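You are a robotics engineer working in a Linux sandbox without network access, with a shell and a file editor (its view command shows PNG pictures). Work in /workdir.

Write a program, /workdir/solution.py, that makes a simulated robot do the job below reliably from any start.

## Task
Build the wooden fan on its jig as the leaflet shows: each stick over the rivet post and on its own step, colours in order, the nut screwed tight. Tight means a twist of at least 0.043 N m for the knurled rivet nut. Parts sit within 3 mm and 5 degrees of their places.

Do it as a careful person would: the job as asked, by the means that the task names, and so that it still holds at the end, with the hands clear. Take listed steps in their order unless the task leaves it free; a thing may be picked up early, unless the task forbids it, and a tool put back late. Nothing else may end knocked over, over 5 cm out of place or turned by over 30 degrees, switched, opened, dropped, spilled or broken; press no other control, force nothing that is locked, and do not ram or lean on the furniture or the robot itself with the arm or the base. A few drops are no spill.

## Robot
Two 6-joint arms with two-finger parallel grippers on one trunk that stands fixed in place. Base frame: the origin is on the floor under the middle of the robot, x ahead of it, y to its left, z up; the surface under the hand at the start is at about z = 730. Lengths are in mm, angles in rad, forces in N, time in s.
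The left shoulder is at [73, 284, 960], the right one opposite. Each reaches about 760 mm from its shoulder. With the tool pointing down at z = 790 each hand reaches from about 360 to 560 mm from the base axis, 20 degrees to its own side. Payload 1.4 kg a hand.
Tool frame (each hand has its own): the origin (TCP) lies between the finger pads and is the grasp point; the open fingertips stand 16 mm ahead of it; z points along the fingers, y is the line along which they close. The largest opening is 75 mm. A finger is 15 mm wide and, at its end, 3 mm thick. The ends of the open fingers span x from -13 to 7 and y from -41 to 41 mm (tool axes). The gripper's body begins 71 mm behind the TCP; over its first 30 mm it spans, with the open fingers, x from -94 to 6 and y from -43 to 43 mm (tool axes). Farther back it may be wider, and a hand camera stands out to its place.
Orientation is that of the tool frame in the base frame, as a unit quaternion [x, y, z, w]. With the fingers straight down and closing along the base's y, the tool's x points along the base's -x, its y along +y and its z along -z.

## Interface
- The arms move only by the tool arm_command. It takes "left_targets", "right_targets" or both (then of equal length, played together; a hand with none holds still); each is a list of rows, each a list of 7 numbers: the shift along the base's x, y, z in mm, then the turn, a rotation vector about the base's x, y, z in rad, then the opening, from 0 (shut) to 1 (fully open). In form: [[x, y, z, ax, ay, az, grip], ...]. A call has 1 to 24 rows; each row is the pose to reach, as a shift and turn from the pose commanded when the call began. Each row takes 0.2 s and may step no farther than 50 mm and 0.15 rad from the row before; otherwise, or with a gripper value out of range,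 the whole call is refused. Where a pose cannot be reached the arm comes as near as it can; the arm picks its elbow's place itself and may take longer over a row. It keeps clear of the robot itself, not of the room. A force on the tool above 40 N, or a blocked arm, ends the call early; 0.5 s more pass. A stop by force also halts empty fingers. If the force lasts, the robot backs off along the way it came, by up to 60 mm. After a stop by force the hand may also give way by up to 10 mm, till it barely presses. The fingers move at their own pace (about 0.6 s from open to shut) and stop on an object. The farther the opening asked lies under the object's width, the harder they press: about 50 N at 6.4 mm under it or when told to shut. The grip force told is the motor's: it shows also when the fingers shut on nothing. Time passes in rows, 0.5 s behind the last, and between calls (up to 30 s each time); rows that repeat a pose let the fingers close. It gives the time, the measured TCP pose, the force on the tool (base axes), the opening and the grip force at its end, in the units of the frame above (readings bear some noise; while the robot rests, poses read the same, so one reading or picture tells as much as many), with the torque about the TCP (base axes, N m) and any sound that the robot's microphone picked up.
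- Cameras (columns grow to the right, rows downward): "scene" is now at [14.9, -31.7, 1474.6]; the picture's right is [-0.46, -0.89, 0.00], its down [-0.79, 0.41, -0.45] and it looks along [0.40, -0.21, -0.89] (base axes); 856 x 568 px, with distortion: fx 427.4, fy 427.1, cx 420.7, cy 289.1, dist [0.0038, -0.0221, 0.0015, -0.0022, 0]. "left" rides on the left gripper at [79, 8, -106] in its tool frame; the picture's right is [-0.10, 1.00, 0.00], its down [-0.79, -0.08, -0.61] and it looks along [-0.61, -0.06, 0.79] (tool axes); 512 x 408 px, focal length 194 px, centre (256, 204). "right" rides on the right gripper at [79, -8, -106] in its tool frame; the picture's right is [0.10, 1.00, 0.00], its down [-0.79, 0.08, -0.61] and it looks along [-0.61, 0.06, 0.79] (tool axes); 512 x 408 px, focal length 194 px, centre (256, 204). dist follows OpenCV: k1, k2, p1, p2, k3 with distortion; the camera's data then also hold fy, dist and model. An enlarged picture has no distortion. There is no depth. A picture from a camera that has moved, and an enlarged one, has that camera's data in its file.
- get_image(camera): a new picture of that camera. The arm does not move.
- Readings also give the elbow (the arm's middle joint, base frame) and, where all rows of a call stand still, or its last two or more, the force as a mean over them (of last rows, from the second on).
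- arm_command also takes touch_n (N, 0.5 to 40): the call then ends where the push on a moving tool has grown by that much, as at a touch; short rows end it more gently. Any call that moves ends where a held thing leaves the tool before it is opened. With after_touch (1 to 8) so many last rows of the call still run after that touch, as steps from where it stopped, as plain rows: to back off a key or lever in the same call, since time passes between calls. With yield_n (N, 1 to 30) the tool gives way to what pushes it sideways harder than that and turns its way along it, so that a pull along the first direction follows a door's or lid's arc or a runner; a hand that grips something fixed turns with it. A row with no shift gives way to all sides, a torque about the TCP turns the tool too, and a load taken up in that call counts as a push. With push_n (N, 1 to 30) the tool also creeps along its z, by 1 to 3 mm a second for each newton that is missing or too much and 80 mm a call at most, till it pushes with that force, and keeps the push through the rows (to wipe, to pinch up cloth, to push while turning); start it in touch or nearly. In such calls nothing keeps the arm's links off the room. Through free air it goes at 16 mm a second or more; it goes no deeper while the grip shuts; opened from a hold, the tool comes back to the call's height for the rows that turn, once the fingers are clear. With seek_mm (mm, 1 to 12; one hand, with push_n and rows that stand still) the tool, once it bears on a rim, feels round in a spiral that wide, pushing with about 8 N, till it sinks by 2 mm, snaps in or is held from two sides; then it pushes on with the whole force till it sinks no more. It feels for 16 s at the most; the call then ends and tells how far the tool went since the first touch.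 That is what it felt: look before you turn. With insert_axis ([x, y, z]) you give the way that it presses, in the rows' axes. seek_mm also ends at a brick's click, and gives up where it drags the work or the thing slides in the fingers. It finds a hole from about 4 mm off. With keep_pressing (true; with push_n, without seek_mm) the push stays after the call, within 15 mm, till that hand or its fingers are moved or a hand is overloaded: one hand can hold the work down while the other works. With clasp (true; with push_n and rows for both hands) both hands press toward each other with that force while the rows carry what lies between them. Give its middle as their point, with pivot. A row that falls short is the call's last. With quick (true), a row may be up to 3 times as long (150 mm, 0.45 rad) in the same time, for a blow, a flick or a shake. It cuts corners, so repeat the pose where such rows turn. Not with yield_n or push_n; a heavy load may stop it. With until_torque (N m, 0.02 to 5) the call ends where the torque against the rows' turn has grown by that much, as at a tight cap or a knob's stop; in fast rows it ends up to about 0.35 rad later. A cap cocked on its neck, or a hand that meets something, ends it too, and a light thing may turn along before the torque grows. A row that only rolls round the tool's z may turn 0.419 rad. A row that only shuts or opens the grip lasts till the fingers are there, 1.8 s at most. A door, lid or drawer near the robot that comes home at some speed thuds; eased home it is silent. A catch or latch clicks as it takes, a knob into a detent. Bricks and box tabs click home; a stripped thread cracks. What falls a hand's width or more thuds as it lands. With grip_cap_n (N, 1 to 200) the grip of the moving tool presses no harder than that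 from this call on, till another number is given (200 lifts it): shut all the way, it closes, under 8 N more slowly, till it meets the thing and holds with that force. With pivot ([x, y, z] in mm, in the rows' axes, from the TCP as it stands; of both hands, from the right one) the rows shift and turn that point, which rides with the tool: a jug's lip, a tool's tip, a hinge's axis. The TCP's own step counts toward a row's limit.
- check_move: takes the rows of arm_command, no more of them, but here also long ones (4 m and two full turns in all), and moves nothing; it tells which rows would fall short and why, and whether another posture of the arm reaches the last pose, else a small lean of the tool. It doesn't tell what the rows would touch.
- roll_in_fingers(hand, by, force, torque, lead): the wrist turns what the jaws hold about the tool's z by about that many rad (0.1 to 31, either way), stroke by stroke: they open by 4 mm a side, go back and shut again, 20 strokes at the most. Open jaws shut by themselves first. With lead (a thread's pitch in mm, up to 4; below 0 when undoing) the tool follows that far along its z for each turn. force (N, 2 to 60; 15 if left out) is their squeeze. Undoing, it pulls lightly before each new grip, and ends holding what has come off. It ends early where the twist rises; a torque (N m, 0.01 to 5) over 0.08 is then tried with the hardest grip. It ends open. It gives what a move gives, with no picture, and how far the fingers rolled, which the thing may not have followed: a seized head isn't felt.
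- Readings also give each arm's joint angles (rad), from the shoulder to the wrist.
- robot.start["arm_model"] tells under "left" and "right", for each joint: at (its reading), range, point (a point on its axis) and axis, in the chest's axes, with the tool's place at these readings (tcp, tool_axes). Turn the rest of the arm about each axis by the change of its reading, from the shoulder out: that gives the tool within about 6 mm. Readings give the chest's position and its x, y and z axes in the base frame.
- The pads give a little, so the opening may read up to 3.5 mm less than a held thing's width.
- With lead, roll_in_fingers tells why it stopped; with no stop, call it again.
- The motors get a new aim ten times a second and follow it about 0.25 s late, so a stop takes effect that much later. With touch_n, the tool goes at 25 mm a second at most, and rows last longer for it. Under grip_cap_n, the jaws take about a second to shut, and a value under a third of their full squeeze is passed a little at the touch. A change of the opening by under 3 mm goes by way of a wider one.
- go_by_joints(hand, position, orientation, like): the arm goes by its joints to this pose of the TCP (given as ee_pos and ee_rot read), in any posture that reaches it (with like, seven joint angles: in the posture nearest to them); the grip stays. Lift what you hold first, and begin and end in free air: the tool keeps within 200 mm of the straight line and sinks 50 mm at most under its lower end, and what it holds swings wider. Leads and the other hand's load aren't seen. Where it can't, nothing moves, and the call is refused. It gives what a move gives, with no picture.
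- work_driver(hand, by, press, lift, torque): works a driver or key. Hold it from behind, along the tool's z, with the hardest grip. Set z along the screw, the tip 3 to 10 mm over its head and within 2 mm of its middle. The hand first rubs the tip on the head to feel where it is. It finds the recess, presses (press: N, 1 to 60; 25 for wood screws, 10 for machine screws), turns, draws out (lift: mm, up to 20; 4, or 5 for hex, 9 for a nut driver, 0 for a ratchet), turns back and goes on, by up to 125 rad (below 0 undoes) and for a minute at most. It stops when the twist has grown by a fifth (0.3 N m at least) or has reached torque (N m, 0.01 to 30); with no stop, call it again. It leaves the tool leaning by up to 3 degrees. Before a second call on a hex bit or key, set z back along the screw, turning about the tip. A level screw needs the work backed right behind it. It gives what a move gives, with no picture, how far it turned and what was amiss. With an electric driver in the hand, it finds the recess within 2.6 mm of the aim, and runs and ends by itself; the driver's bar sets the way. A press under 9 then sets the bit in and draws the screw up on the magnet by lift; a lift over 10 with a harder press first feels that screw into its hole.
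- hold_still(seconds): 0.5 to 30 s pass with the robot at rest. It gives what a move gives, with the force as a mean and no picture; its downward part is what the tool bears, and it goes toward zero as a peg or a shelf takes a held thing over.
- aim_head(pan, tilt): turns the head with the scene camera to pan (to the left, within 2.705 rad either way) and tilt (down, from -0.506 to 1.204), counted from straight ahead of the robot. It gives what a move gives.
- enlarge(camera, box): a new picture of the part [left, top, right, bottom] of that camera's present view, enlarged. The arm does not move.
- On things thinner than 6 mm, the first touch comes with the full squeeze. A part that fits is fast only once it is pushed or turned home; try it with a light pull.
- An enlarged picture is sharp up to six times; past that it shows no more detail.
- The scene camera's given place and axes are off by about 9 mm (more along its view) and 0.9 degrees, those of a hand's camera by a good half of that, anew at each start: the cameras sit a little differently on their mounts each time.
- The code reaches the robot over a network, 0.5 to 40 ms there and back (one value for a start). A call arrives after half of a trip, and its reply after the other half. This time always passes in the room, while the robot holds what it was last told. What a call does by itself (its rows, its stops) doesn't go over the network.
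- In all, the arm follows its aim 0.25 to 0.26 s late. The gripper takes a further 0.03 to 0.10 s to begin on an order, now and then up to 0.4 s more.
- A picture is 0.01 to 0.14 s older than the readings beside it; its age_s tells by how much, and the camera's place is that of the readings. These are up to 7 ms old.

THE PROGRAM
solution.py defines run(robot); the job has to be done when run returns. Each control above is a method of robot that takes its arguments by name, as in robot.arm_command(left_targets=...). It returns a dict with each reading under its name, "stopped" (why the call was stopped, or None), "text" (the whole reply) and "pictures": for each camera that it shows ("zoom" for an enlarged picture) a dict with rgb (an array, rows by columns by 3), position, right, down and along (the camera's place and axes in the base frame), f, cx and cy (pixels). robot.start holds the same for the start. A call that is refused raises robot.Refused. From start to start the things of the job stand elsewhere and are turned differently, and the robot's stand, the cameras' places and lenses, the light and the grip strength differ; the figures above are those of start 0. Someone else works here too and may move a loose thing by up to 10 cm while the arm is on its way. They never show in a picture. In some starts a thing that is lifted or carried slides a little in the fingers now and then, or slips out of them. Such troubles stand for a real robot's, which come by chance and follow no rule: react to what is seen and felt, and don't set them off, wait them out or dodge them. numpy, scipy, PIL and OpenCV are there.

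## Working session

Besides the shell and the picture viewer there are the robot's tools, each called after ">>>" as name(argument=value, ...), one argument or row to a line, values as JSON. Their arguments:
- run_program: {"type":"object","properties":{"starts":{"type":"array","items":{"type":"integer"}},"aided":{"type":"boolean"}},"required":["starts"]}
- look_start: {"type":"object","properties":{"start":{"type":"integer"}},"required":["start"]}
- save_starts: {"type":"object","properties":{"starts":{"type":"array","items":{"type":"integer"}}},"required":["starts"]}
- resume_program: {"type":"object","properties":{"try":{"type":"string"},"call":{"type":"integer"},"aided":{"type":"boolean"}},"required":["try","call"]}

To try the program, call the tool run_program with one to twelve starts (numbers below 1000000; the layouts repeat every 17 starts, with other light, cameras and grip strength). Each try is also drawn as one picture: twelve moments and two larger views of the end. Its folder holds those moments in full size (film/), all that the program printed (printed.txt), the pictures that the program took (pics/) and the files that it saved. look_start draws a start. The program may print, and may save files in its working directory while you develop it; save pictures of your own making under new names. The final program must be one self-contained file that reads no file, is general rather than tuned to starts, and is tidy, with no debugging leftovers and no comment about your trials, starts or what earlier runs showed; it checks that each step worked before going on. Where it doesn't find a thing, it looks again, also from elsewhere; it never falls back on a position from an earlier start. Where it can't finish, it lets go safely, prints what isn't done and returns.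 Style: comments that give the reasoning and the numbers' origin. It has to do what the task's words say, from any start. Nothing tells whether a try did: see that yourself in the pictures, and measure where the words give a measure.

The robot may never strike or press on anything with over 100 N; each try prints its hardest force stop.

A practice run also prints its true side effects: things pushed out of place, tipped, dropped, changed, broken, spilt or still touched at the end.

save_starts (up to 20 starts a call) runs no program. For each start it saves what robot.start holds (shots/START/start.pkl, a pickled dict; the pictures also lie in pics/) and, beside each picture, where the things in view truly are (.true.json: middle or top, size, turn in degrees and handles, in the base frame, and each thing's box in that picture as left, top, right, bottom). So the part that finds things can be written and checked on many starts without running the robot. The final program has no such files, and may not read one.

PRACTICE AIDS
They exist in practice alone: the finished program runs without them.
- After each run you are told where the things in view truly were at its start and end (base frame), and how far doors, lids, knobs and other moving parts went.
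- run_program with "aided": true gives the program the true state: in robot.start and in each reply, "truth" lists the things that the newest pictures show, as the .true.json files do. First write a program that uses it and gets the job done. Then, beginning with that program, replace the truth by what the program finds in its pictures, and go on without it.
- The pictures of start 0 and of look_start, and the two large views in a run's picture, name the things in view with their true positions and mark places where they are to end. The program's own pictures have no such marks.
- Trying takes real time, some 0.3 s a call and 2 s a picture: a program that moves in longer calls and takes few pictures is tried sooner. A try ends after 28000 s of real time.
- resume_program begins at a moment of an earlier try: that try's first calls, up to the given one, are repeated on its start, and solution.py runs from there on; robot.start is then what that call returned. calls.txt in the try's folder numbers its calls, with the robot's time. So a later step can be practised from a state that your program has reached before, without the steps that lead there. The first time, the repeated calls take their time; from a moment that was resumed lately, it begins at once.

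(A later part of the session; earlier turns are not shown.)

```bash
cd /workdir; cat src/00_head* src/10_shapes* src/20_vision*
```

```text
"""Builds the wooden fan on its jig: post, washer, twelve sticks, washer, nut."""
import cv2
import numpy as np
from scipy.spatial.transform import Rotation

# ------------------------------------------------------------------------------------------
# Poses: 4 x 4 matrices, in mm and rad. A "step" is a shift followed by a rotation vector.
# ------------------------------------------------------------------------------------------

X, Y, Z = np.eye(3)
DEGREE = np.pi / 180


def turn(vector):
    return cv2.Rodrigues(np.asarray(vector, float))[0]


def pose(place=(0, 0, 0), rotation=np.eye(3)):
    matrix = np.eye(4)
    matrix[:3, :3], matrix[:3, 3] = rotation, place
    return matrix


def level(place=(0, 0, 0), yaw=0.0):
    return pose(place, turn(yaw * Z))


def raised(start, height):
    return pose(height * Z) @ start


def inverse(matrix):
    return pose(-matrix[:3, 3] @ matrix[:3, :3], matrix[:3, :3].T)


def apply(matrix, points):
    return np.asarray(points, float) @ matrix[:3, :3].T + matrix[:3, 3]


def yaw_of(matrix):
    return np.arctan2(matrix[1, 0], matrix[0, 0])


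def stepped(start, step):
    return pose(start[:3, 3] + step[:3], turn(step[3:]) @ start[:3, :3])


def step_between(start, end):
    rotation = Rotation.from_matrix(end[:3, :3] @ start[:3, :3].T)
    return np.r_[end[:3, 3] - start[:3, 3], rotation.as_rotvec()]


def length(vectors):
    return np.linalg.norm(vectors, axis=-1)


def unit(vectors):
    return vectors / np.maximum(length(vectors), 1e-9)[..., None]


def doubt(across, upward, tilt, yaw):
    """Covariance of a step, from standard deviations in mm and degrees."""
    return np.diag(np.r_[across, across, upward, np.array([tilt, tilt, yaw]) * DEGREE] ** 2)


class Trouble(Exception):
    """A step did not work out; the text says what was seen or felt."""


# ------------------------------------------------------------------------------------------
# Shapes. The sizes were measured in enlarged pictures of the hand cameras.
# ------------------------------------------------------------------------------------------

def ring(radius, z, x=0.0, y=0.0, corners=24):
    angles = np.arange(corners) * 2 * np.pi / corners
    return np.c_[x + radius * np.cos(angles), y + radius * np.sin(angles), np.full(corners, z)]


def rectangle(x0, x1, half_width, z):
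    return np.array([[x0, -half_width, z], [x1, -half_width, z],
                     [x1, half_width, z], [x0, half_width, z]], float)


def slab(top, thickness):
    return np.vstack([top, top - thickness * Z])


def spun(profile, x=0.0, y=0.0, corners=24):
    """The corners of a round body, from (radius, z) pairs."""
    return np.vstack([ring(radius, z, x, y, corners) for radius, z in profile])


def along(outline, spacing):
    """Evenly spaced rows of (point, direction) along a closed outline."""
    sides = np.roll(outline, -1, axis=0) - outline
    lengths = length(sides)
    ends = np.cumsum(lengths)
    count = max(4, int(ends[-1] / spacing))
    at = (np.arange(count) + 0.5) * ends[-1] / count
    side = np.searchsorted(ends, at)
    share = 1 - (ends[side] - at) / lengths[side]
    return np.c_[outline[side] + share[:, None] * sides[side], unit(sides[side])]


def contour(corners, eye):
    """The corners of a convex body that form its outline as seen from the eye."""
    rays = corners - eye
    ahead = unit(rays.mean(axis=0))
    across = np.linalg.svd(ahead[None])[2][1:]
    flat = rays @ across.T / (rays @ ahead)[:, None]
    return corners[cv2.convexHull(flat.astype(np.float32), returnPoints=False)[:, 0]]


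class Shape:
    """What a thing looks like: sharp edges, and convex bodies whose outline depends on the view.

    bulk lists the convex bodies that hide what lies behind the thing.
    """

    def __init__(self, lines=(), bodies=(), bulk=(), spacing=1.0):
        self.lines, self.bodies, self.spacing = list(lines), list(bodies), spacing
        self.bulk = list(bulk) or self.bodies

    def edges(self, eye):
        outlines = [along(contour(body, eye), self.spacing) for body in self.bodies]
        return np.vstack(self.lines + outlines)


# The jig: origin in the middle of the socket, on the plate's top; x along the fan's middle.
TABLE = 730.0
PLATE = TABLE + 12
STEP_ANGLES = (5.5 - np.arange(12)) * 12.5 * DEGREE
STEP_HEIGHTS = np.r_[3.9, 7.5 + 2.2 * np.arange(11)]
PLATE_TOP = rectangle(-27.15, 182.7, 165, 0)
PLATE_MIDDLE = PLATE_TOP.mean(axis=0)
SOCKET_DEPTH = 8.0
STICK_LEVEL = 750.0  # the top of a stick on its rack


RACK = slab(rectangle(-20, 181, 70, -10), 10)  # the piece of a rack's board under and beside a stick


def jig_shape():
    lines = [along(PLATE_TOP, 5), along(rectangle(-8.23, 8.23, 8.23, 0), 1.5)]
    for angle, height in zip(STEP_ANGLES, STEP_HEIGHTS):
        lines.append(along(apply(level(yaw=angle), rectangle(129, 146.8, 9.57, height)), 4.6))
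    return Shape(lines, bulk=[slab(PLATE_TOP, PLATE - TABLE)])


# A stick: origin in the middle of its hole, on its top face; x toward the tip.
STICK_SIDE = np.array([(-9, 2.9), (-5.9, 7), (0, 8), (8.5, 6.95), (35, 5.55), (155, 11.1),
                       (164.7, 8.4), (169.6, 2.9)])
DIAMOND_PITCH = 12.6
DIAMONDS = 76.1 + DIAMOND_PITCH * np.arange(7)
HOLE = 3.25


def stick_shape(thickness):
    side = np.c_[STICK_SIDE, np.zeros(len(STICK_SIDE))]
    outline = np.vstack([side * [1, -1, 1], side[::-1]])
    lines = [along(outline, 2), along(ring(HOLE, 0), 0.8)]
    for x, half_width in zip(DIAMONDS, np.linspace(2.9, 5.9, 7)):
        lines.append(along(np.array([[x - 4.7, 0, 0], [x, -half_width, 0],
                                     [x + 4.7, 0, 0], [x, half_width, 0]]), 2.5))
    return Shape(lines, bulk=[slab(outline, thickness)])


# The post: origin under its square foot. Washer and nut: origin in the middle of the top face.
POST_HEIGHT, WASHER_HEIGHT, NUT_HEIGHT = 52.4, 3.8, 14.0
FOOT = slab(rectangle(-7.7, 7.7, 7.7, SOCKET_DEPTH), SOCKET_DEPTH)
SHAFT = spun([(2.78, SOCKET_DEPTH), (2.78, POST_HEIGHT - 2.6), (1.65, POST_HEIGHT)])
POST = Shape(bodies=[FOOT, SHAFT], spacing=0.8)
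SUNK_POST = Shape([along(rectangle(-7.5, 7.5, 7.5, SOCKET_DEPTH - 0.2), 0.8)], [SHAFT], spacing=0.8)
WASHER = Shape([along(ring(3.4, 0), 0.8)], [spun([(8.12, -0.4), (8.12, -3.0)])], spacing=0.8)
NUT = Shape([along(ring(9.0, 0), 0.5)], [spun([(9.0, 0), (9.0, -NUT_HEIGHT)])], spacing=1.2)

# The gripper, in tool axes. A finger's flat end lies 16 mm ahead of the TCP; from there its
# back slopes away and it grows thicker.
TIP, TIP_BACK, TIP_FRONT = 16.0, -5.8, 6.3
PALM = np.array([[x, y, z] for x in (-94, 7) for y in (-62, 62) for z in (-62, -100)], float)


def fingers(width, z, inner, outer):
    """Both fingers from their ends back to z, where they span inner to outer beyond the opening."""
    return [np.array([[x, side * (width / 2 + y), at]
                      for at, faces in ((TIP, (0, 2.8)), (z, (inner, outer)))
                      for x in (TIP_FRONT, TIP_BACK - 0.9 * (TIP - at)) for y in faces])
            for side in (-1, 1)]


def gripper_bulk(width):
    return fingers(width, -14, 0.6, 8.3) + fingers(width, -62, 3, 27) + [PALM]


def end_of(bodies, z, eye):
    """The outline of bodies beyond this z, as seen from the eye."""
    edges = Shape(bodies=bodies, spacing=0.6).edges(eye)
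    return Shape([edges[edges[:, 2] > z]])


# ------------------------------------------------------------------------------------------
# Seeing: a shape's edges are drawn into a picture and moved until they lie on real edges.
# ------------------------------------------------------------------------------------------

class Picture:
    def __init__(self, data):
        self.rgb = data["rgb"].astype(np.float32)
        self.focal = data["f"]
        self.centre = np.array([data["cx"], data["cy"]]) - 0.5  # given from the pixel's corner
        # The root evens out the grain between dark and bright parts.
        self.tone = cv2.GaussianBlur(np.sqrt(self.rgb), (0, 0), 0.8)


def sample(image, pixels):
    flat = pixels.reshape(len(pixels), -1, 2).astype(np.float32)
    values = cv2.remap(image, flat, None, cv2.INTER_LINEAR, borderMode=cv2.BORDER_REPLICATE)
    return values.reshape(pixels.shape[:-1] + image.shape[2:])


class View:
    """A picture, the camera's pose, and the parts of it that no known body hides."""

    def __init__(self, picture, camera, bodies=(), margin=1.5):
        self.picture, self.camera, self.eye = picture, camera, camera[:3, 3]
        self.free = np.zeros(picture.rgb.shape[:2], np.uint8)
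        self.free[3:-3, 3:-3] = 1
        for body in bodies:
            outline = cv2.convexHull(np.clip(self.project(body), -9000, 9000).astype(np.int32))
            rim = 2 * margin * self.scale(body).min() + 2
            cv2.fillConvexPoly(self.free, outline, 0)
            cv2.polylines(self.free, [outline], True, 0, int(min(rim, 100)))

    def scale(self, points):
        """Pixels for a millimetre at these points."""
        return self.picture.focal / np.maximum((points - self.eye) @ self.camera[:3, 2], 10)

    def project(self, points):
        across = (points - self.eye) @ self.camera[:3, :2]
        return across * self.scale(points)[..., None] + self.picture.centre

    def cell(self, pixels):
        """The row and column of each pixel; what lies outside falls on the hidden border."""
        rows, columns = self.free.shape
        return (np.clip(pixels[..., 1] + 0.5, 0, rows - 1).astype(int),
                np.clip(pixels[..., 0] + 0.5, 0, columns - 1).astype(int))

    def sees(self, points):
        return self.free[self.cell(self.project(points))] > 0

    def colour(self, points):
        return sample(self.picture.rgb, self.project(points))

    def on_plane(self, pixels, z):
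        """Where the rays through these pixels meet a level plane."""
        across = (np.asarray(pixels) - self.picture.centre) / self.picture.focal
        rays = across @ self.camera[:3, :2].T + self.camera[:3, 2]
        return self.eye + rays * ((z - self.eye[2]) / np.minimum(rays[..., 2:], -1e-3))

    def draw(self, shape, place):
        """A shape's edge points, their pixels, and the edges' normals in the picture."""
        edges = shape.edges(apply(inverse(place), self.eye))
        points = apply(place, edges[:, :3])
        pixels = self.project(points)
        ahead = unit(self.project(points + 0.1 * edges[:, 3:] @ place[:3, :3].T) - pixels)
        return points, pixels, ahead[:, ::-1] * [1, -1]


def match_edges(view, shape, place, reach):
    """Looks across each drawn edge, up to reach mm, for the strongest near change of colour.

    Gives for each visible edge point: how far off the change lies (mm), whether it is a clear
    one, the size of a pixel there (mm), and how a step of the shape moves the edge toward it.
    """
    points, pixels, normals = view.draw(shape, place)
    seen = view.free[view.cell(pixels)] > 0
    if not seen.any():
        return np.zeros((0, 9))
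    points, pixels, normals = points[seen], pixels[seen], normals[seen]
    scale = view.scale(points)
    stride = np.maximum(reach * scale, 3.0) / 10
    offsets = stride[:, None] * np.arange(-11, 12)
    across = pixels[:, None] + offsets[..., None] * normals[:, None]
    half = np.maximum(stride, 1.0)[:, None, None] * normals[:, None]
    sideways = half[..., ::-1] * [1, -1]
    change = length(sum(sample(view.picture.tone, across + k * sideways + half)
                        - sample(view.picture.tone, across + k * sideways - half)
                        for k in (-1, 0, 1))) / 3
    before, middle, after = change[:, :-2], change[:, 1:-1], change[:, 2:]
    peaks = np.minimum(middle, 2.5) * (middle >= before) * (middle >= after)
    peaks *= view.free[view.cell(across[:, 1:-1])]
    best = np.argmax(peaks * np.exp(-0.5 * (np.arange(-10, 11) / 8) ** 2), axis=1)
    row = np.arange(len(best))
    before, middle, after = before[row, best], middle[row, best], after[row, best]
    fine = np.clip(0.5 * (before - after) / np.minimum(before - 2 * middle + after, -1e-6), -1, 1)
    off = (best - 10 + fine) * stride / scale
    slant = ((pixels - view.picture.centre) * normals).sum(axis=1) / view.picture.focal
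    push = np.c_[normals, -slant] @ view.camera[:3, :3].T
    return np.c_[off, peaks[row, best] > 0.3, 1 / scale, push, np.cross(points - place[:3, 3], push)]


class Fit:
    """The step that lays a shape on its edges, weighed against the doubt in its pose.

    quality is the share of its visible edge points that then lie on a real edge, and
    doubt is what doubt remains.
    """

    def __init__(self, views, shape, place, prior, reach, step=np.zeros(6)):
        stiffness = np.linalg.inv(prior)
        for span in [*np.geomspace(reach, 0.5, 5), 0.5]:
            rows = np.vstack([match_edges(view, shape, stepped(place, step), span) for view in views])
            off, clear, pixel, moves = rows[:, 0], rows[:, 1], rows[:, 2], rows[:, 3:]
            noise = np.maximum(0.15 + 0.4 * pixel, span / 4)
            # Neighbouring points share their errors, so all together count as 60 at most.
            trust = clear * min(1.0, 60 / max(len(rows), 1)) / noise ** 2
            for _ in range(4):
                weighed = moves.T * (trust / (1 + (off / noise) ** 2))
                certainty = weighed @ moves + stiffness
                change = np.linalg.solve(certainty, weighed @ off - stiffness @ step)
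                step, off = step + change, off - moves @ change
        self.step, self.pose, self.doubt = step, stepped(place, step), np.linalg.inv(certainty)
        self.count = len(rows)
        self.quality = np.sum(clear * (np.abs(off) < 0.2 + 0.7 * pixel)) / max(len(rows), 20)


def scan(view, shape, place, radius, yaws, keep):
    """Slides and turns a shape over its plane; gives the steps to where it lies best on edges."""
    grid = max(0.7, radius / 18)
    line = np.arange(-radius, radius + grid / 2, grid)
    shifts = np.array([[x, y, 0] for x in line for y in line], np.float32)
    drawn = [view.draw(shape, stepped(place, np.r_[0, 0, 0, 0, 0, yaw])) for yaw in yaws]
    reached = np.vstack([points for points, _, _ in drawn]) + radius * rectangle(-1, 1, 1, 0)[:, None]
    window = tuple(slice(max(at.min() - 20, 0), at.max() + 20) for at in view.cell(view.project(reached)))
    blur = max(1.0, 0.5 * grid * view.scale(place[:3, 3]))
    soft = cv2.GaussianBlur(view.picture.tone[window], (0, 0), blur)
    down, right = (np.float32(blur) * slope for slope in np.gradient(soft, axis=(0, 1)))
    tensor = np.zeros(view.picture.tone.shape, np.float32)
    tensor[window] = np.dstack([(a * b).sum(axis=2) * view.free[window]
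                                for a, b in ((right, right), (right, down), (down, down))])
    steps, scores = [], []
    for yaw, (points, _, normals) in zip(yaws, drawn):
        some = slice(None, None, len(points) // 150 + 1)
        (u, v), points = normals[some].T, points[some]
        found = tensor[view.cell(view.project(points + shifts[:, None]))]
        crosswise = np.abs((found * np.c_[u * u, 2 * u * v, v * v]).sum(axis=2))
        lengthwise = np.abs(found[..., 0] + found[..., 2] - crosswise)
        # Change along an edge speaks against it; the cap keeps one glaring edge from winning.
        scores.append(np.clip(np.sqrt(crosswise) - np.sqrt(lengthwise), -0.2, 0.6).mean(axis=1))
        steps.append(np.c_[shifts, np.zeros((len(shifts), 2)), np.full(len(shifts), yaw)])
    steps, scores, best = np.vstack(steps), np.concatenate(scores), []
    for _ in range(keep):
        best.append(steps[np.argmax(scores)])
        scores[length(steps[:, :2] - best[-1][:2]) < 3 * grid] = -1
    return best, grid


def best_fit(views, shape, place, prior, radius, yaws=(0.0,), keep=3):
    """The best of the fits that start from the likeliest places within radius."""
    steps, grid = scan(views[0], shape, place, radius, yaws, keep)
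    fits = [Fit(views, shape, place, prior, max(1.5, 2 * grid), step) for step in steps]
    return max(fits, key=lambda fit: fit.quality)
```

```bash
cd /workdir; cat src/30_arm* src/35_kinds* src/40_world*
```

```text
# ------------------------------------------------------------------------------------------
# An arm. Its links are those of robot.start["arm_model"].
# ------------------------------------------------------------------------------------------

SHOULDER_OUT, UPPER_ARM, FOREARM, WRIST_LINK = 20.0, 264.0, 252.2, 74.0
DOWN = pose(rotation=np.diag([-1.0, 1.0, -1.0]))
WRIST = np.array([-44.0, 0.0, -166.35])  # where the last two axes cross, in tool axes
# Swing, shoulder, elbow (0 is straight), wrist pitch, wrist roll, spin: offset and axis of each.
CHAIN = [(0 * Z, Z), (SHOULDER_OUT * X, Y), (UPPER_ARM * Z, Y), (FOREARM * Z, Y),
         (-WRIST_LINK * Z, X), (0 * Z, Z)]
LOWEST = np.array([-2.5, -1.5, 0.12, -4.4, -1.5, -2.04])
HIGHEST = np.array([2.5, 2.0, 2.8, -1.38, 1.5, 2.04])
FRICTION = np.array([5.5, 16.0, 9.5, 7.5, 8.5, 8.0]) * 1e-3  # how far a moving joint trails
OPENING = 75.0


def hand(place, yaw=0.0, pitch=0.0, roll=0.0):
    """A tool pose, fingers down. Yaw is where the camera faces; pitch leans the fingers that way."""
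    return pose(place, turn(yaw * Z) @ turn(-pitch * Y) @ turn(roll * X)) @ DOWN


class Arm:
    """Moves by true poses: the joints' offsets and what they leave over are learnt from pictures."""

    def __init__(self, robot, side):
        self.robot, self.side = robot, side
        self.sign = 1 if side == "left" else -1
        self.base = np.array([60.0, 300.0 * self.sign, 960.0])
        self.offsets, self.leftover = np.zeros(6), np.zeros(6)
        self.landings = np.zeros((0, 3, 6))  # of each: the joints, their ways, their added trail
        self.opening, self.held, self.other, self.calibrated = OPENING, None, None, False
        self.rest = hand(self.base + [200, 0, 30])
        self.room = 0.0  # how far outward of the shoulder the room is known to be free
        self.read(robot.start)
        self.sent, self.seen_at = self.forward(self.joints), self.joints
        data = robot.start["pictures"][side]
        axes = Rotation.from_matrix(np.array([data["right"], data["down"], data["along"]]).T)
        self.mount = inverse(self.sent) @ pose(data["position"], axes.as_matrix())
        self.lens = Picture(data)

    def links(self, joints):
        frames = [pose(self.base)]
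        for (offset, axis), angle in zip(CHAIN, joints):
            frames.append(frames[-1] @ pose(offset, turn(angle * axis)))
        return frames[1:]

    def forward(self, joints):
        return self.links(joints)[-1] @ DOWN @ pose(-WRIST)

    def solve(self, tools):
        """The joint angles for a tool pose, or for many; the elbow comes out straight if too far."""
        x, y, z = np.moveaxis(tools[..., :3, :3] @ WRIST + tools[..., :3, 3] - self.base, -1, 0)
        swing = np.arctan2(y, x)
        east, north, upward = np.moveaxis((tools @ DOWN)[..., :3, :3], (-2, -1), (0, 1))
        outward = np.cos(swing) * east + np.sin(swing) * north
        sideways = np.cos(swing) * north - np.sin(swing) * east
        tilt = np.arctan2(outward[2], upward[2])
        out = np.hypot(x, y) - SHOULDER_OUT + WRIST_LINK * np.sin(tilt)
        up = z + WRIST_LINK * np.cos(tilt)
        cosine = (out ** 2 + up ** 2 - UPPER_ARM ** 2 - FOREARM ** 2) / (2 * UPPER_ARM * FOREARM)
        elbow = np.arccos(np.clip(cosine, -1, 1))
        shoulder = np.arctan2(out, up) - np.arctan2(FOREARM * np.sin(elbow),
                                                    UPPER_ARM + FOREARM * np.cos(elbow))
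        return np.stack([swing, shoulder, elbow, tilt - shoulder - elbow,
                         -np.arcsin(np.clip(sideways[2], -1, 1)),
                         np.arctan2(sideways[0], sideways[1])], axis=-1)

    def joints_for(self, tool):
        """What the joints read when the tool truly has this pose."""
        return self.solve(stepped(tool @ pose(WRIST), -self.leftover) @ pose(-WRIST)) - self.offsets

    @property
    def place(self):
        """The true pose of the tool."""
        wrist = self.forward(self.joints + self.offsets) @ pose(WRIST)
        return stepped(wrist, self.leftover) @ pose(-WRIST)

    def leverage(self, point):
        """The step that a point riding on the tool takes for a change of offsets and leftover."""
        frames = self.links(self.joints + self.offsets)
        hinges = [(frame[:3, :3] @ axis, frame[:3, 3]) for frame, (_, axis) in zip(frames, CHAIN)]
        hinges += [(axis, frames[-1][:3, 3]) for axis in (X, Y, Z)]
        turns = np.array([np.r_[np.cross(axis, point - at), axis] for axis, at in hinges]).T
        return np.c_[turns[:, :6], np.eye(6, 3), turns[:, 6:]]

    def read(self, reply):
        rotation = Rotation.from_quat(reply[self.side + "_ee_rot"]).as_matrix()
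        self.joints = self.solve(pose(reply[self.side + "_ee_pos"], rotation))
        self.width, self.twist = reply[self.side + "_grip_width"], reply[self.side + "_torque"][2]

    def play(self, path, **options):
        """Runs through a list of joint angles, with more rows between those that lie far apart."""
        poses, last = [], self.solve(self.sent)
        for joints in np.clip(path, LOWEST, HIGHEST):
            gap = step_between(self.forward(last), self.forward(joints))
            rows = int(max(length(gap[:3]) / 40, length(gap[3:]) / 0.125)) + 1
            poses += [self.forward(last + (joints - last) * k / rows) for k in range(1, rows + 1)]
            last = joints
        for first in range(0, len(poses), 24):
            part = poses[first:first + 24]
            rows = [[*step_between(self.sent, row).tolist(), self.opening / OPENING] for row in part]
            reply = self.robot.arm_command(**{self.side + "_targets": rows}, **options)
            self.read(reply)
            self.sent = part[-1]
            if reply["stopped"] or "out of reach" in reply["text"]:
                self.sent = self.forward(self.joints)
                raise Trouble(f"the {self.side} arm fell short: {reply['stopped'] or 'out of reach'}")

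    def lead(self, joints, ways):
        """How far the command has to lead joints that move these ways, as met in like postures."""
        postures, went, added = self.landings.transpose(1, 0, 2)
        weights = np.exp(-(length(postures - joints)[:, None] / 0.5) ** 2) * np.where(went == ways, 1, 0.1)
        return ways * FRICTION + np.sum(weights * added, axis=0) / (weights.sum(axis=0) + 0.5)

    def line(self, start, end, stride):
        step = step_between(start, end)
        rows = int(length(step[:3]) / stride) + 1
        return np.array([self.joints_for(stepped(start, step * k / rows)) for k in range(rows + 1)])

    def move(self, tool, stride=15.0):
        """Goes straight to a pose near by, to within a few millimetres."""
        path = self.line(self.place, tool, stride)
        sure = np.clip(np.abs(path[-1] - path[0]) / FRICTION, 0, 1)
        self.play(path[1:] + sure * self.lead(path[-1], np.sign(path[-1] - path[0])))

    def travel(self, tool, height):
        """Goes up to a height, across, and down to a pose."""
        start = self.place
        over = [raised(end, max(0.0, height - end[2, 3])) for end in (start, tool)]
        first, last = map(self.joints_for, over)
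        gap = step_between(*over)
        rows = int(max(length(gap[:3]) / 35, np.abs(last - first).max() / 0.11,
                       length(gap[3:]) / 0.11)) + 1
        path = list(self.line(start, over[0], 20)[1:])
        for share in np.arange(1, rows + 1) / rows:
            between = self.forward(first + share * (last - first))
            between[2, 3] = (1 - share) * self.forward(first)[2, 3] + share * self.forward(last)[2, 3]
            path.append(self.solve(between))
        path += list(self.line(over[1], tool, 20)[1:])
        self.play(path + [path[-1] + self.lead(path[-1], np.sign(last - first))])

    def settle(self, tool, rise=20.0):
        """Comes down on a pose to within a millimetre.

        Friction and play leave a joint anywhere within a band. So each joint is first drawn
        back, and then all move steadily one way, led by just what they trail.
        """
        path = self.line(raised(tool, rise), tool, 2.5)
        if np.any(path < LOWEST) or np.any(path > HIGHEST):
            raise Trouble(f"the {self.side} arm does not reach there")
        self.ways = np.where(path[-1] < path[0], -1, 1)
        self.ways[[0, 4, 5]] = 1  # these hardly turn on the way down
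        lead, back = self.lead(path[-1], self.ways), path[0] - 3.2 * self.ways * FRICTION
        lift = self.line(self.place, raised(self.place, max(0.0, rise + tool[2, 3] - self.place[2, 3])), 15)
        self.play([*lift[1:], back, back, *(path + lead), path[-1] + lead])
        added = np.clip(path[-1] + lead - self.joints - self.ways * FRICTION, -0.015, 0.015)
        self.landings = np.vstack([self.landings, [[self.joints, self.ways, added]]])

    def sink(self, tool, stride=2.5):
        """Goes on down from where settle has left the joints."""
        path = self.line(self.place, tool, stride)
        self.play(np.vstack([path[1:], path[-1]]) + self.lead(path[-1], self.ways))

    def swing(self, axis, grip, start, end):
        """Turns the hand about an upright axis, each joint led by its friction; then stands still."""
        yaws = np.linspace(start, end, int(abs(end - start) / 0.11) + 2)
        path = np.array([self.joints_for(axis @ level(yaw=yaw) @ grip) for yaw in yaws])
        path += FRICTION * np.clip(np.gradient(path, axis=0) / 0.002, -1, 1)
        self.play([*path[1:], path[-1], path[-1]])

    def set_fingers(self, opening, squeeze=200):
        self.opening = float(opening)
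        self.play([self.solve(self.sent)] * 2, grip_cap_n=squeeze)

    def photograph(self, points, margin=6.0):
        """An enlarged picture that holds these points with a margin in mm, as far as it can."""
        whole = View(self.lens, self.place @ self.mount)
        pixels, rim = whole.project(points), margin * whole.scale(points)[:, None]
        size = np.array(whole.free.shape[::-1])
        low = np.clip((pixels - rim).min(axis=0), 0, size)
        high = np.clip((pixels + rim).max(axis=0), 0, size)
        half = size / 2 * max(((high - low) / size).max(), 1 / 6)  # sharp up to six times
        middle = np.clip((low + high) / 2, half, size - half)
        box = [int(round(edge)) for edge in (*(middle - half), *(middle + half))]
        return Picture(self.robot.enlarge(camera=self.side, box=box)["pictures"]["zoom"])

    def panorama(self):
        """The camera's view down to the palm, pieced together from four times enlarged tiles."""
        whole = self.robot.get_image(camera=self.side)["pictures"][self.side]["rgb"]
        high, wide = whole.shape[0] // 4, whole.shape[1] // 4
        tiles, rows = [], [[], [], []]
        for row, column in np.ndindex(3, 4):
            left, top = column * wide, row * high
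            box = [left, top, left + wide, top + high]
            tiles.append(self.robot.enlarge(camera=self.side, box=box)["pictures"]["zoom"])
            # Each picture sets its own exposure.
            gain = whole[top:top + high, left:left + wide].mean() / tiles[-1]["rgb"].mean()
            rows[row].append(gain * tiles[-1]["rgb"])
        return Picture({**tiles[0], "rgb": np.vstack([np.hstack(row) for row in rows])})


# ------------------------------------------------------------------------------------------
# The kinds of parts, and how each is held.
# ------------------------------------------------------------------------------------------

class Kind:
    """A kind of part; lengths are in its own axes.

    bottom: the z of its underside. at, middle: the x and z where the pads bear. width: how wide
    it is there. ends: how low the fingertips go. folds: in how many turns about z it fits its place.
    """

    def __init__(self, shape, bottom, width=0.0, at=0.0, middle=0.0, ends=0.0, folds=1):
        self.shape, self.bottom, self.width, self.folds = shape, bottom, width, folds
        self.at, self.middle, self.ends = at, middle, ends
        self.corners = np.vstack(shape.bulk)
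        if folds == 1:
            # Leaning the hand buys reach. Turned round, it sees the hole only between its fingers.
            ways = [(yaw / 25, yaw, pitch, roll) for yaw in (0, 180) for pitch in range(-8, 25, 8)
                    for roll in range(-15, 16, 5)]
        else:
            ways = [(0, yaw, pitch, 0) for yaw in range(0, 360, 15) for pitch in range(-32, 33, 8)]
        extra, _, pitches, self.rolls = np.array(ways).T
        self.costs = extra + (pitches / 11) ** 2 + (self.rolls / 7) ** 2
        self.grips = np.array([self.grip(*angles) for angles in np.array(ways)[:, 1:] * DEGREE])

    def grip(self, yaw, pitch, roll):
        """The tool's pose in the part's axes."""
        end_width, slope = TIP_FRONT - TIP_BACK, np.tan(max(pitch, 1e-3))
        # A leaning finger meets the part only near the front corner of its end.
        depth = self.middle - self.ends
        behind = (min(depth / slope, end_width) - depth * slope) / 2
        corner = [-behind, 0, self.ends + end_width * np.sin(max(-pitch, 0))]
        return (level(self.at * X, yaw) @ pose(self.middle * Z, turn(roll * X)) @ pose(-self.middle * Z)
                @ hand(corner, 0, pitch) @ pose([-TIP_FRONT, 0, -TIP]))


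def stick_kind(thickness):
    # Held at its narrow waist, the fingers stay clear of the rack's rail and near the hole.
    return Kind(stick_shape(thickness), -thickness, 11.0, 35.0, -thickness / 2, -thickness - 2.5)


JIG_KIND = Kind(jig_shape(), TABLE - PLATE)
STICK_KIND, GUARD_KIND = stick_kind(2.2), stick_kind(3.6)
POST_KIND = Kind(POST, 0.0, 5.8, 0.0, POST_HEIGHT - 10, POST_HEIGHT - 17, folds=4)
WASHER_KIND = Kind(WASHER, -WASHER_HEIGHT, 16.0, 0.0, -1.9, -WASHER_HEIGHT - 1, folds=24)
NUT_KIND = Kind(NUT, -NUT_HEIGHT, 18.0, 0.0, -5.0, 4 - NUT_HEIGHT, folds=24)

# ------------------------------------------------------------------------------------------
# What is known of the arms' errors and of the things' poses: one Kalman filter over them all.
# ------------------------------------------------------------------------------------------

OFFSET_DOUBT = np.diag((np.array([1.0, 1.0, 1.5, 3.0, 3.0, 4.0]) * DEGREE) ** 2)
LEFTOVER_DOUBT = doubt(2.0, 2.0, 0.6, 0.6)  # sag, which changes with the posture
PLAY_DOUBT = doubt(0.4, 0.4, 0.15, 0.15)  # play, which changes with any move
GOOD = 0.6  # the share of edge points on real edges that counts as seeing a thing


class Thing:
    """pose is in the axes of what carries the thing (an arm or the jig), else in the base frame."""

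    def __init__(self, name, kind):
        self.name, self.kind, self.shape = name, kind, kind.shape
        self.pose, self.carrier, self.came_from = None, None, None

    @property
    def place(self):
        return self.carrier.place @ self.pose if self.carrier else self.pose

    @property
    def bulk(self):
        return [apply(self.place, body) for body in self.shape.bulk]


class World:
    def __init__(self, arms):
        self.arms, self.things = arms, []
        self.doubt = np.diag(np.r_[np.diag(OFFSET_DOUBT), np.diag(LEFTOVER_DOUBT)].tolist() * len(arms))

    def slot(self, owner):
        """Where an arm's offsets and leftover, or a thing's pose, stand in the state."""
        if owner in self.arms:
            return 12 * self.arms.index(owner) + np.arange(12)
        return 12 * len(self.arms) + 6 * self.things.index(owner) + np.arange(6)

    def put(self, thing, place, spread):
        """Sets a thing's pose anew, forgetting what was known of it."""
        if thing not in self.things:
            self.things.append(thing)
            self.doubt = np.pad(self.doubt, (0, 6))
        thing.pose, thing.carrier, slot = place, None, self.slot(thing)
        self.doubt[slot], self.doubt[:, slot] = 0, 0
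        self.doubt[np.ix_(slot, slot)] = spread

    def forget(self, thing):
        slot = self.slot(thing)
        self.doubt = np.delete(np.delete(self.doubt, slot, axis=0), slot, axis=1)
        self.things.remove(thing)

    def loosen(self, thing, spread):
        self.doubt[np.ix_(self.slot(thing), self.slot(thing))] += spread

    def fade(self, arm):
        """The leftover holds for one posture: the farther the arm has gone, the less of it stays."""
        moved = length(arm.joints - arm.seen_at)
        keep, slot = np.exp(-moved), self.slot(arm)[6:]
        self.doubt[slot] *= keep
        self.doubt[:, slot] *= keep
        self.doubt[np.ix_(slot, slot)] += (1 - keep ** 2) * LEFTOVER_DOUBT + (moved > 0.002) * PLAY_DOUBT
        arm.leftover, arm.seen_at = keep * arm.leftover, arm.joints

    def effect(self, arm, thing):
        """How errors of the state displace a thing as this arm's camera sees it."""
        effect = np.zeros((6, len(self.doubt)))
        effect[:, self.slot(thing)] = np.eye(6)
        effect[:, self.slot(arm)] = -arm.leverage(thing.pose[:3, 3])
        return effect

    def expect(self, arm, thing):
        self.fade(arm)
        effect = self.effect(arm, thing)
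        return effect @ self.doubt @ effect.T

    def learn(self, arm, thing, fit):
        prior = self.expect(arm, thing)
        gain = self.doubt @ self.effect(arm, thing).T @ np.linalg.inv(prior)
        seen = inverse(arm.place) @ fit.pose
        change = gain @ fit.step
        self.doubt -= gain @ (prior - fit.doubt) @ gain.T
        self.doubt = (self.doubt + self.doubt.T) / 2
        for each in self.arms:
            each.offsets = each.offsets + change[self.slot(each)[:6]]
            each.leftover = each.leftover + change[self.slot(each)[6:]]
        for each in self.things:
            if not each.carrier:
                each.pose = stepped(each.pose, change[self.slot(each)])
        # The update is linear; the leftover takes up the rest, so that the hand lies
        # toward the thing exactly as it was seen.
        arm.leftover += step_between(arm.place @ pose(WRIST), thing.pose @ inverse(seen) @ pose(WRIST))
```

```bash
cd /workdir; cat src/45_search* src/50_plan* src/55_eyes*
```

```text
# ------------------------------------------------------------------------------------------
# Searching a wide view for likely places of things. The edge fit has the last word.
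# ------------------------------------------------------------------------------------------

# Each stick's colour as a share of that of its cream diamonds, which takes out the light's cast.
COLOURS = {"guard": (0.37, 0.33, 0.35), "red": (0.78, 0.32, 0.36), "orange": (0.93, 0.57, 0.33),
           "yellow": (0.93, 0.84, 0.36), "green": (0.34, 0.66, 0.41), "blue": (0.28, 0.48, 0.91)}


def stick_colour(view, place):
    """The name of a stick's colour, or None where too little of it shows."""
    # Each diamond is compared with the wood right next to it, which lies in the same shade.
    cream, plain = (apply(place, np.outer(xs, X)) for xs in (DIAMONDS, DIAMONDS - DIAMOND_PITCH / 2))
    seen = view.sees(cream) & view.sees(plain)
    if seen.sum() < 3:
        return None
    share = np.median(view.colour(plain[seen]) / (view.colour(cream[seen]) + 1), axis=0)
    # Glare pales a colour, but hardly changes the direction in which it lies from cream.
    return max(COLOURS, key=lambda name: unit(1 - np.array(COLOURS[name])) @ (1 - share))


def is_white(view, place):
    colour = np.median(view.colour(apply(place, ring(5.7, 0))), axis=0)
    return colour.min() > 0.7 * colour.max()


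class Chart:
    """A view laid out on a level plane, at one pixel a millimetre: rows along x, columns along y."""

    HEIGHT = 745.0  # between the table and the sticks on their racks

    def __init__(self, view):
        self.view, self.corner = view, np.array([STAND[1, 0], view.eye[1] - 420, self.HEIGHT])
        points = self.corner + np.moveaxis(np.indices((600, 840, 1)), 0, -1)[:, :, 0]
        steep = unit(view.eye - points)[..., 2] > 0.5  # flatter views are blurred and full of glare
        self.known = (view.sees(points) & steep).astype(np.uint8)
        # In logarithms, a difference between neighbours does not depend on the light.
        tone = np.log(cv2.GaussianBlur(view.colour(points), (0, 0), 0.8) + 6)
        self.pale, self.golden = tone.min(axis=2), tone[..., :2].mean(axis=2) - tone[..., 2]

    def place(self, view, cell, z, yaw=0.0):
        """The pose at height z that shows in this cell, by a newer estimate of the same view."""
        pixels = self.view.project(self.corner + np.r_[cell, 0] + [0 * X, turn(yaw * Z) @ X])
        middle, ahead = view.on_plane(pixels, z)
        return level(middle, np.arctan2(*(ahead - middle)[1::-1]))

    def spots(self, image, width, contrast, areas, longest):
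        """The cells and areas of patches that are less wide than width and stand out by contrast."""
        disc = cv2.getStructuringElement(cv2.MORPH_ELLIPSE, (width, width))
        above = cv2.morphologyEx(image, cv2.MORPH_TOPHAT, disc)
        # Cut off at half their height, strong patches keep their true size.
        marked = (above > np.maximum(contrast, cv2.dilate(above, np.ones((5, 5))) / 2)) * self.known
        _, _, boxes, middles = cv2.connectedComponentsWithStats(marked, connectivity=4)
        right = (boxes[:, 4] > areas[0]) & (boxes[:, 4] < areas[1]) & (boxes[:, 2:4].max(axis=1) < longest)
        return middles[right, ::-1], boxes[right, 4]

    def sticks(self):
        """The middle cell and the yaw of each row of seven diamonds; they grow toward the tip."""
        cells, areas = self.spots(self.pale, 13, 0.15, (10, 110), 18)
        apart, rows = length(cells[:, None] - cells) / (DIAMONDS[-1] - DIAMONDS[0]), []
        for first, last in np.argwhere(np.abs(apart - 1) < 0.2):
            off = length(np.linspace(cells[first], cells[last], 7)[:, None] - cells)
            row = off.argmin(axis=1)
            if off.min(axis=1).max() < 2.2 and areas[row[4:]].sum() > areas[row[:3]].sum():
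                rows.append((cells[row].mean(axis=0), np.arctan2(*(cells[last] - cells[first])[::-1])))
        return rows

    def small_parts(self, kind):
        if kind is WASHER_KIND:
            return self.spots(self.pale, 21, 0.2, (90, 330), 24)[0]
        return self.spots(self.golden, 31, 0.25, (70, 900), 75)[0]

    def plates(self):
        """Middle cells and yaws where a plate is paler than what lies round it and than its steps."""
        coarse, half = 4, 60
        known, pale = (cv2.resize(np.float32(image), None, None, 1 / coarse, 1 / coarse, cv2.INTER_AREA)
                       for image in (self.known, self.pale * self.known))
        across = np.moveaxis(np.mgrid[-half:half + 1, -half:half + 1, :1], 0, -1)[:, :, 0]
        yaws, scores, best = np.arange(0, 360, 6) * DEGREE, [], []
        for yaw in yaws:
            points = coarse * across @ turn(yaw * Z)
            outside = (np.abs(points) - (PLATE_TOP[2] - PLATE_MIDDLE))[..., :2].max(axis=-1)
            x, y, _ = np.moveaxis(points + PLATE_MIDDLE, -1, 0)
            steps = (np.abs(np.hypot(x, y) - 138) < 10) & (np.abs(np.arctan2(y, x)) < STEP_ANGLES[0])
            means = []
            for part in ((outside < 0) & (outside > -20), (outside > 0) & (outside < 20), steps):
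                total, share = (cv2.filter2D(image, -1, np.float32(part / part.sum()),
                                             borderType=cv2.BORDER_CONSTANT) for image in (pale, known))
                means.append(np.where(share > 0.5, total / np.maximum(share, 0.5), np.nan))
            rim, around, steps = means
            scores.append(np.nan_to_num(np.minimum(rim - around, (rim - steps) / 2)))
        scores = np.array(scores)
        for _ in range(3):
            at, row, column = np.unravel_index(np.argmax(scores), scores.shape)
            best.append((coarse * (np.array([row, column]) + 0.5), yaws[at]))
            scores[np.cos(yaws - yaws[at]) > 0.9, max(row - 15, 0):row + 15, max(column - 15, 0):column + 15] = 0
        return best


# ------------------------------------------------------------------------------------------
# Choosing the arm and the grip. Costs have no unit; 1 is "a little awkward".
# ------------------------------------------------------------------------------------------

CRUISE = 835.0  # the TCP's height on its way: the fingertips pass 30 mm over the standing post
STAND = np.array([[-300, -430, 0], [140, 430, 893]], float)  # what the shoulders are mounted on
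# The corners of the palm and of the camera's bracket, from where check_move finds the stand;
# the last one lies under the camera and keeps its view free.
HAND_CORNERS = np.array([[x, side * y, z] for side in (-1, 1) for x, y, z in (
    (-104, 82, -70), (25, 82, -70), (-104, 82, -130), (25, 82, -130), (120, 25, -140), (85, 15, -80))])
HANDOVER = 4.0  # the cost of laying a part down and taking it up anew


def gaps(places, points, corners):
    """How near points that ride on each of many poses come to the upright box round the corners."""
    points = points @ np.swapaxes(places[..., :3, :3], -1, -2) + places[..., None, :3, 3]
    outside = np.maximum(corners.min(axis=0) - points, points - corners.max(axis=0))
    return length(np.maximum(outside, 0)).min(axis=-1)


def clearances(places, points, obstacles):
    """The gaps to each of the obstacles, which are given as (pose, corners)."""
    return np.array([gaps(inverse(place) @ places, points, corners) for place, corners in obstacles])


def strain(arm, tools):
    """Grows as the joints near their limits on the way down to these poses; endless beyond them."""
    joints = arm.solve(np.array([tools, pose(45 * Z) @ tools])) - arm.offsets
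    room = np.minimum(joints - LOWEST, HIGHEST - joints).min(axis=0)
    # What the arm could still stretch: sag and the joints' offsets can use up some 20 mm of it.
    slack = (UPPER_ARM + FOREARM) * (1 - np.cos(joints[..., 2].min(axis=0) / 2))
    possible = (room.min(axis=-1) > 0.04) & (slack > 12) & (gaps(tools, HAND_CORNERS, STAND) > 10)
    room = np.maximum(room, 0.04)
    # Two hands with their cameras need some 280 mm between their wrists.
    apart = length((tools @ pose(WRIST))[..., :2, 3] - apply(arm.other.rest, WRIST)[:2])
    # Beyond the outermost thing there may be a wall, and one of glass does not show.
    outward = (arm.sign * (tools[..., 1, :3] @ HAND_CORNERS.T + tools[..., 1, 3:] - arm.base[1])).max(axis=-1)
    cost = (np.sum(0.06 / room / (room + 0.15), axis=-1) + (28 / np.maximum(slack, 12)) ** 2
            + np.clip(280 - apart, 0, None) / 5 + np.clip(outward - arm.room - 30, 0, None) / 8)
    return np.where(possible, cost, np.inf)


def lies_flat(kind, places):
    """Whether a thin part has no room under it; on a rack it lies 6 mm higher than the plate."""
    return (places[..., 2, 3] + kind.bottom < PLATE + 3) & (kind.ends < kind.bottom)


def taking(arm, kind, places):
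    """The cost of each grip on a part at these places. A rolled hand can't reach a flat floor."""
    askew = lies_flat(kind, places)[..., None] & (kind.rolls != 0)
    return np.where(askew, np.inf, kind.costs + strain(arm, places[..., None, :, :] @ kind.grips))


def free_spots(kind, obstacles, table):
    """Poses on the known part of the table where a part can lie with room for the fingers."""
    (near, right), (far, left) = table
    yaws = np.arange(0, 360, 10 if kind.folds == 1 else 360) * DEGREE
    spots = np.array([level([x, y, TABLE - kind.bottom], yaw) @ pose(-kind.at * X)
                      for x in np.arange(near, far, 15) for y in np.arange(right, left, 30)
                      for yaw in yaws])
    outline = along(contour(kind.corners, 1000 * Z), 12)[:, :3]
    for obstacle in obstacles:
        spots = spots[clearances(spots, outline, [obstacle])[0] > 20]
    points = (spots @ np.c_[outline, np.ones(len(outline))].T)[:, :2].transpose(0, 2, 1)
    return spots[np.all((points > table[0]) & (points < table[1]), axis=(1, 2))]


def plan(arms, thing, goals, jig, obstacles, table):
    """How best to get a part to one of the goals: (cost, arm, grip, goal, whether that is all).

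    Where no grip serves both ends, the goal is a spot on the table from which another does.
    """
    kind = thing.kind
    tips = np.vstack(fingers(kind.width + 19, 0, 0, 6))
    near = clearances(thing.pose @ kind.grips, tips, obstacles)
    high = [apply(*obstacle)[:, 2].max() > thing.pose[2, 3] + kind.ends - 1 for obstacle in obstacles]
    crowding = np.sum(np.clip(12 - near[high], 0, None) ** 2, axis=0) / 12
    take = np.array([taking(arm, kind, thing.pose) + crowding for arm in arms])[:, None]
    tools = jig @ goals[:, None] @ kind.grips
    # Facing along the fan, the camera has the whole jig in view. Its -x is where the tool faces.
    facing = (1 + tools[..., :3, 0] @ jig[:3, 0]) * (kind.folds > 1)
    put = np.array([strain(arm, tools) + facing for arm in arms])
    options = [(take + put, goals, True)]
    spots = free_spots(kind, obstacles, table) if (take + put).min() > HANDOVER + 2 else []
    if len(spots):
        again = np.array([taking(arm, kind, spots) for arm in arms])
        onward = (again + put.min(axis=1, keepdims=True)).min(axis=(0, 2))
        lay = np.array([strain(arm, spots[:, None] @ kind.grips) for arm in arms])
        options.append((take + lay + onward[:, None] + HANDOVER, spots, False))
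    costs, ends, direct = min(options, key=lambda option: option[0].min())
    arm, end, grip = np.unravel_index(np.argmin(costs), costs.shape)
    return costs.min(), arms[arm], kind.grips[grip], ends[end], direct


def best_stroke(arms, axis):
    """The arm, the grip and the yaws (from, to) for the easiest long turn about an upright axis."""
    yaws, strokes = np.arange(0, 540, 15) * DEGREE, []
    for arm in arms:
        for pitch in (-8, 0, 8, 16):
            grip = NUT_KIND.grip(0, pitch * DEGREE, 0)
            costs = strain(arm, np.array([axis @ level(yaw=yaw) @ grip for yaw in yaws]))
            strokes += [(costs[end:end + span + 1].max() + (pitch / 8) ** 2 + 50 / span,
                         arm, grip, yaws[end + span], yaws[end])
                        for end in range(24) for span in range(3, 12)]
    cost, *stroke = min(strokes, key=lambda stroke: stroke[0])
    if cost == np.inf:
        raise Trouble("neither arm can turn the nut")
    return stroke


# ------------------------------------------------------------------------------------------
# Finding and measuring things with the hand cameras.
# ------------------------------------------------------------------------------------------

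KINDS = {"post": POST_KIND, "washer": WASHER_KIND, "nut": NUT_KIND,
         **dict.fromkeys(COLOURS, STICK_KIND), "guard": GUARD_KIND}
ANYWHERE = doubt(30, 8, 3, 10)  # a part that may lie on the table, the jig or a rack
SURE = 0.8  # the share of matching edge points that a thing needs where none was expected


class Eyes:
    def __init__(self, robot):
        self.arms = [Arm(robot, "left"), Arm(robot, "right")]
        self.arms[0].other, self.arms[1].other = self.arms[::-1]
        self.world = World(self.arms)
        self.jig, self.racks = Thing("jig", JIG_KIND), []

    def fitted(self):
        return [thing for thing in self.world.things if thing.carrier is self.jig]

    def loose(self, name):
        return [thing for thing in self.world.things if thing.name == name and not thing.carrier]

    def views(self, arm, pictures, hidden_by=(), bodies=()):
        bodies = [*bodies, *(apply(arm.place, body) for body in gripper_bulk(arm.width)),
                  *(body for thing in hidden_by if thing for body in thing.bulk)]
        return [View(picture, arm.place @ arm.mount, bodies) for picture in pictures]

    def close_up(self, arm, thing, margin):
        corners = thing.kind.corners
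        if thing.carrier is arm:
            corners = corners[corners[:, 0] < 40]
        return arm.photograph(apply(thing.place, corners), margin)

    def calibrate(self, arm):
        """Finds where the camera sits on the hand from where it sees the open fingertips."""
        tips = end_of(fingers(arm.width, -14, 0.65, 8.3), TIP - 24, arm.mount[:3, 3])
        view = View(arm.photograph(apply(arm.place, tips.lines[0][:, :3]), 16), arm.mount)
        fit = max((best_fit([view], tips, pose(z * Z), doubt(8, 5, 0.3, 0.5), 16, keep=5)
                   for z in range(-12, 13, 6)), key=lambda fit: fit.quality)
        # A fit on a finger's ridge instead of its outline gets three quarters of the edges.
        arm.calibrated = fit.quality > 0.86
        if arm.calibrated:
            arm.mount = inverse(fit.pose) @ arm.mount

    def locate(self, arm, thing, picture, radius, yaws=(0.0,)):
        """Measures a loose thing near where it is thought to be; tells whether it was there."""
        self.world.loosen(thing, doubt(radius / 4, 0.01, 0.01, 0.2 + np.ptp(yaws) / DEGREE / 4))
        prior = self.world.expect(arm, thing)
        views = self.views(arm, [picture], [arm.held, *(self.fitted() if thing is self.jig else ())])
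        radius += 2 * np.sqrt(max(prior[0, 0], prior[1, 1]))
        fit = best_fit(views, thing.shape, thing.pose, prior, radius, yaws)
        if fit.quality < SURE:  # an error of tilt or height distorts what the scan compares
            fit = max(fit, Fit(views, thing.shape, thing.pose, prior, 8, fit.step), key=lambda fit: fit.quality)
        other = thing.name in COLOURS and stick_colour(views[0], fit.pose) not in (None, thing.name)
        if fit.quality < GOOD or other:
            return False
        self.world.learn(arm, thing, fit)
        return True

    def measure(self, arm, thing, pictures, prior, radius=3.0, hidden_by=(), shape=None, start=pose()):
        """Fits a thing that rides on an arm or the jig; start and the doubt are in its own axes."""
        axes = np.kron(np.eye(2), thing.place[:3, :3])
        return best_fit(self.views(arm, pictures, hidden_by), shape or thing.shape, thing.place @ start,
                        axes @ prior @ axes.T, radius)

    def trial(self, arm, place, spread):
        """The doubt in the pose of a new thing as the arm's camera sees it."""
        lever, slot = arm.leverage(place[:3, 3]), self.world.slot(arm)
        return spread + lever @ self.world.doubt[np.ix_(slot, slot)] @ lever.T

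    def recognise(self, arm, views, thing, fit):
        """Takes a fit for this thing, if it agrees with what is known of it."""
        prior, step = self.world.expect(arm, thing), step_between(thing.pose, fit.pose)
        agrees = step @ np.linalg.solve(prior + fit.doubt, step) < 30  # chi square, six numbers
        if agrees:
            self.world.learn(arm, thing, Fit(views, thing.shape, thing.pose, prior, 1.0, step))
        return agrees

    def search(self, arm, missing):
        """Takes in what a wide view shows: the jig, all sticks, and the missing small parts."""
        picture = arm.panorama()
        self.world.fade(arm)
        chart = Chart(self.views(arm, [picture], [arm.held])[0])
        # Sticks show an arm's errors best and so come first, unless some may lie on a moved jig.
        if not self.fitted():
            self.find_sticks(arm, picture, chart)
        self.find_jig(arm, picture, chart)
        if self.jig in self.world.things:
            if self.fitted():
                self.find_sticks(arm, picture, chart)
            for name in missing & {"post", "washer", "nut"}:
                self.find_small_parts(arm, picture, chart, name)

    def find_jig(self, arm, picture, chart):
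        spread = doubt(30, 0.3, 0.05, 10)
        for cell, yaw in chart.plates():
            place = chart.place(self.views(arm, [picture])[0], cell, PLATE, yaw) @ pose(-PLATE_MIDDLE)
            fan = [apply(place @ thing.pose, body) for thing in self.fitted() for body in thing.shape.bulk]
            views, prior = self.views(arm, [picture], [arm.held], fan), self.trial(arm, place, spread)
            steps = scan(views[0], self.jig.shape, place, 30, np.arange(-6, 7, 3) * DEGREE, 3)[0]
            fit = max((Fit(views, self.jig.shape, place, prior, reach, step)
                       for step in steps for reach in (5, 14)), key=lambda fit: fit.quality)
            if fit.quality > 0.72 and fit.count > 100:
                if self.jig not in self.world.things or not self.recognise(arm, views, self.jig, fit):
                    self.world.put(self.jig, place, spread)
                    self.world.learn(arm, self.jig, fit)
                return

    def find_sticks(self, arm, picture, chart):
        for cell, yaw in chart.sticks():
            views = self.views(arm, [picture], [arm.held])
            place = chart.place(views[0], cell, STICK_LEVEL, yaw) @ pose(-DIAMONDS[3] * X)
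            fit = best_fit(views, STICK_KIND.shape, place, self.trial(arm, place, ANYWHERE), 4)
            name = stick_colour(views[0], fit.pose)
            on_post = self.fitted() and length(fit.pose[:2, 3] - self.jig.pose[:2, 3]) < 8
            if fit.quality < SURE or not name or on_post:
                continue
            if any(self.recognise(arm, views, twin, fit) for twin in self.loose(name)):
                continue
            for twin in self.loose(name):
                if length(twin.pose[:2, 3] - fit.pose[:2, 3]) < 30:
                    self.world.forget(twin)
            stick = Thing(name, KINDS[name])
            self.world.put(stick, raised(place, STICK_KIND.bottom - stick.kind.bottom), doubt(30, 0.7, 0.3, 10))
            if self.recognise(arm, views, stick, fit):
                self.racks.append(stick.pose)
            else:
                self.world.put(stick, place, ANYWHERE)
                self.world.learn(arm, stick, fit)

    def find_small_parts(self, arm, picture, chart, name):
        kind, spread = KINDS[name], doubt(30, 8, 0.3, 30)
        yaws = np.arange(0, 90, 15) * DEGREE if kind is POST_KIND else (0.0,)
        for cell in chart.small_parts(kind):
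            views = self.views(arm, [picture], [arm.held])
            # What stands out is the top of a washer or nut, but the lower half of the post.
            top = PLATE - kind.bottom - 6
            place = raised(chart.place(views[0], cell, max(top, PLATE)), min(top - PLATE, 0))
            if self.taken(place):
                continue
            fit = best_fit(views, kind.shape, place, self.trial(arm, place, spread), 14, yaws)
            whole = views[0].sees(apply(fit.pose, kind.corners)).all()
            if fit.quality >= SURE and whole and is_white(views[0], fit.pose) == (kind is WASHER_KIND):
                # From afar, the size of so small a thing tells its distance poorly.
                z = np.clip(fit.pose[2, 3] + kind.bottom, TABLE, STICK_LEVEL - 2) - kind.bottom
                way = views[0].on_plane(views[0].project(fit.pose[:3, 3]), z) - fit.pose[:3, 3]
                if not self.taken(pose(way) @ fit.pose):
                    part = Thing(name, kind)
                    self.world.put(part, place, spread)
                    self.world.learn(arm, part, fit)
                    part.pose = pose(way) @ part.pose
                    self.world.loosen(part, doubt(4, 5, 0.01, 3))

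    def taken(self, place):
        """Whether what shows at a place is one of the jig's pins or a small part already known."""
        x, y, _ = apply(inverse(self.jig.pose), place[:3, 3])
        pins = abs(np.hypot(x, y) - 137) < 22 and abs(np.arctan2(y, x)) < STEP_ANGLES[0] + 0.25
        return pins or any(length(thing.place[:2, 3] - place[:2, 3]) < 22
                           for thing in self.world.things if thing.kind.folds > 1)
```

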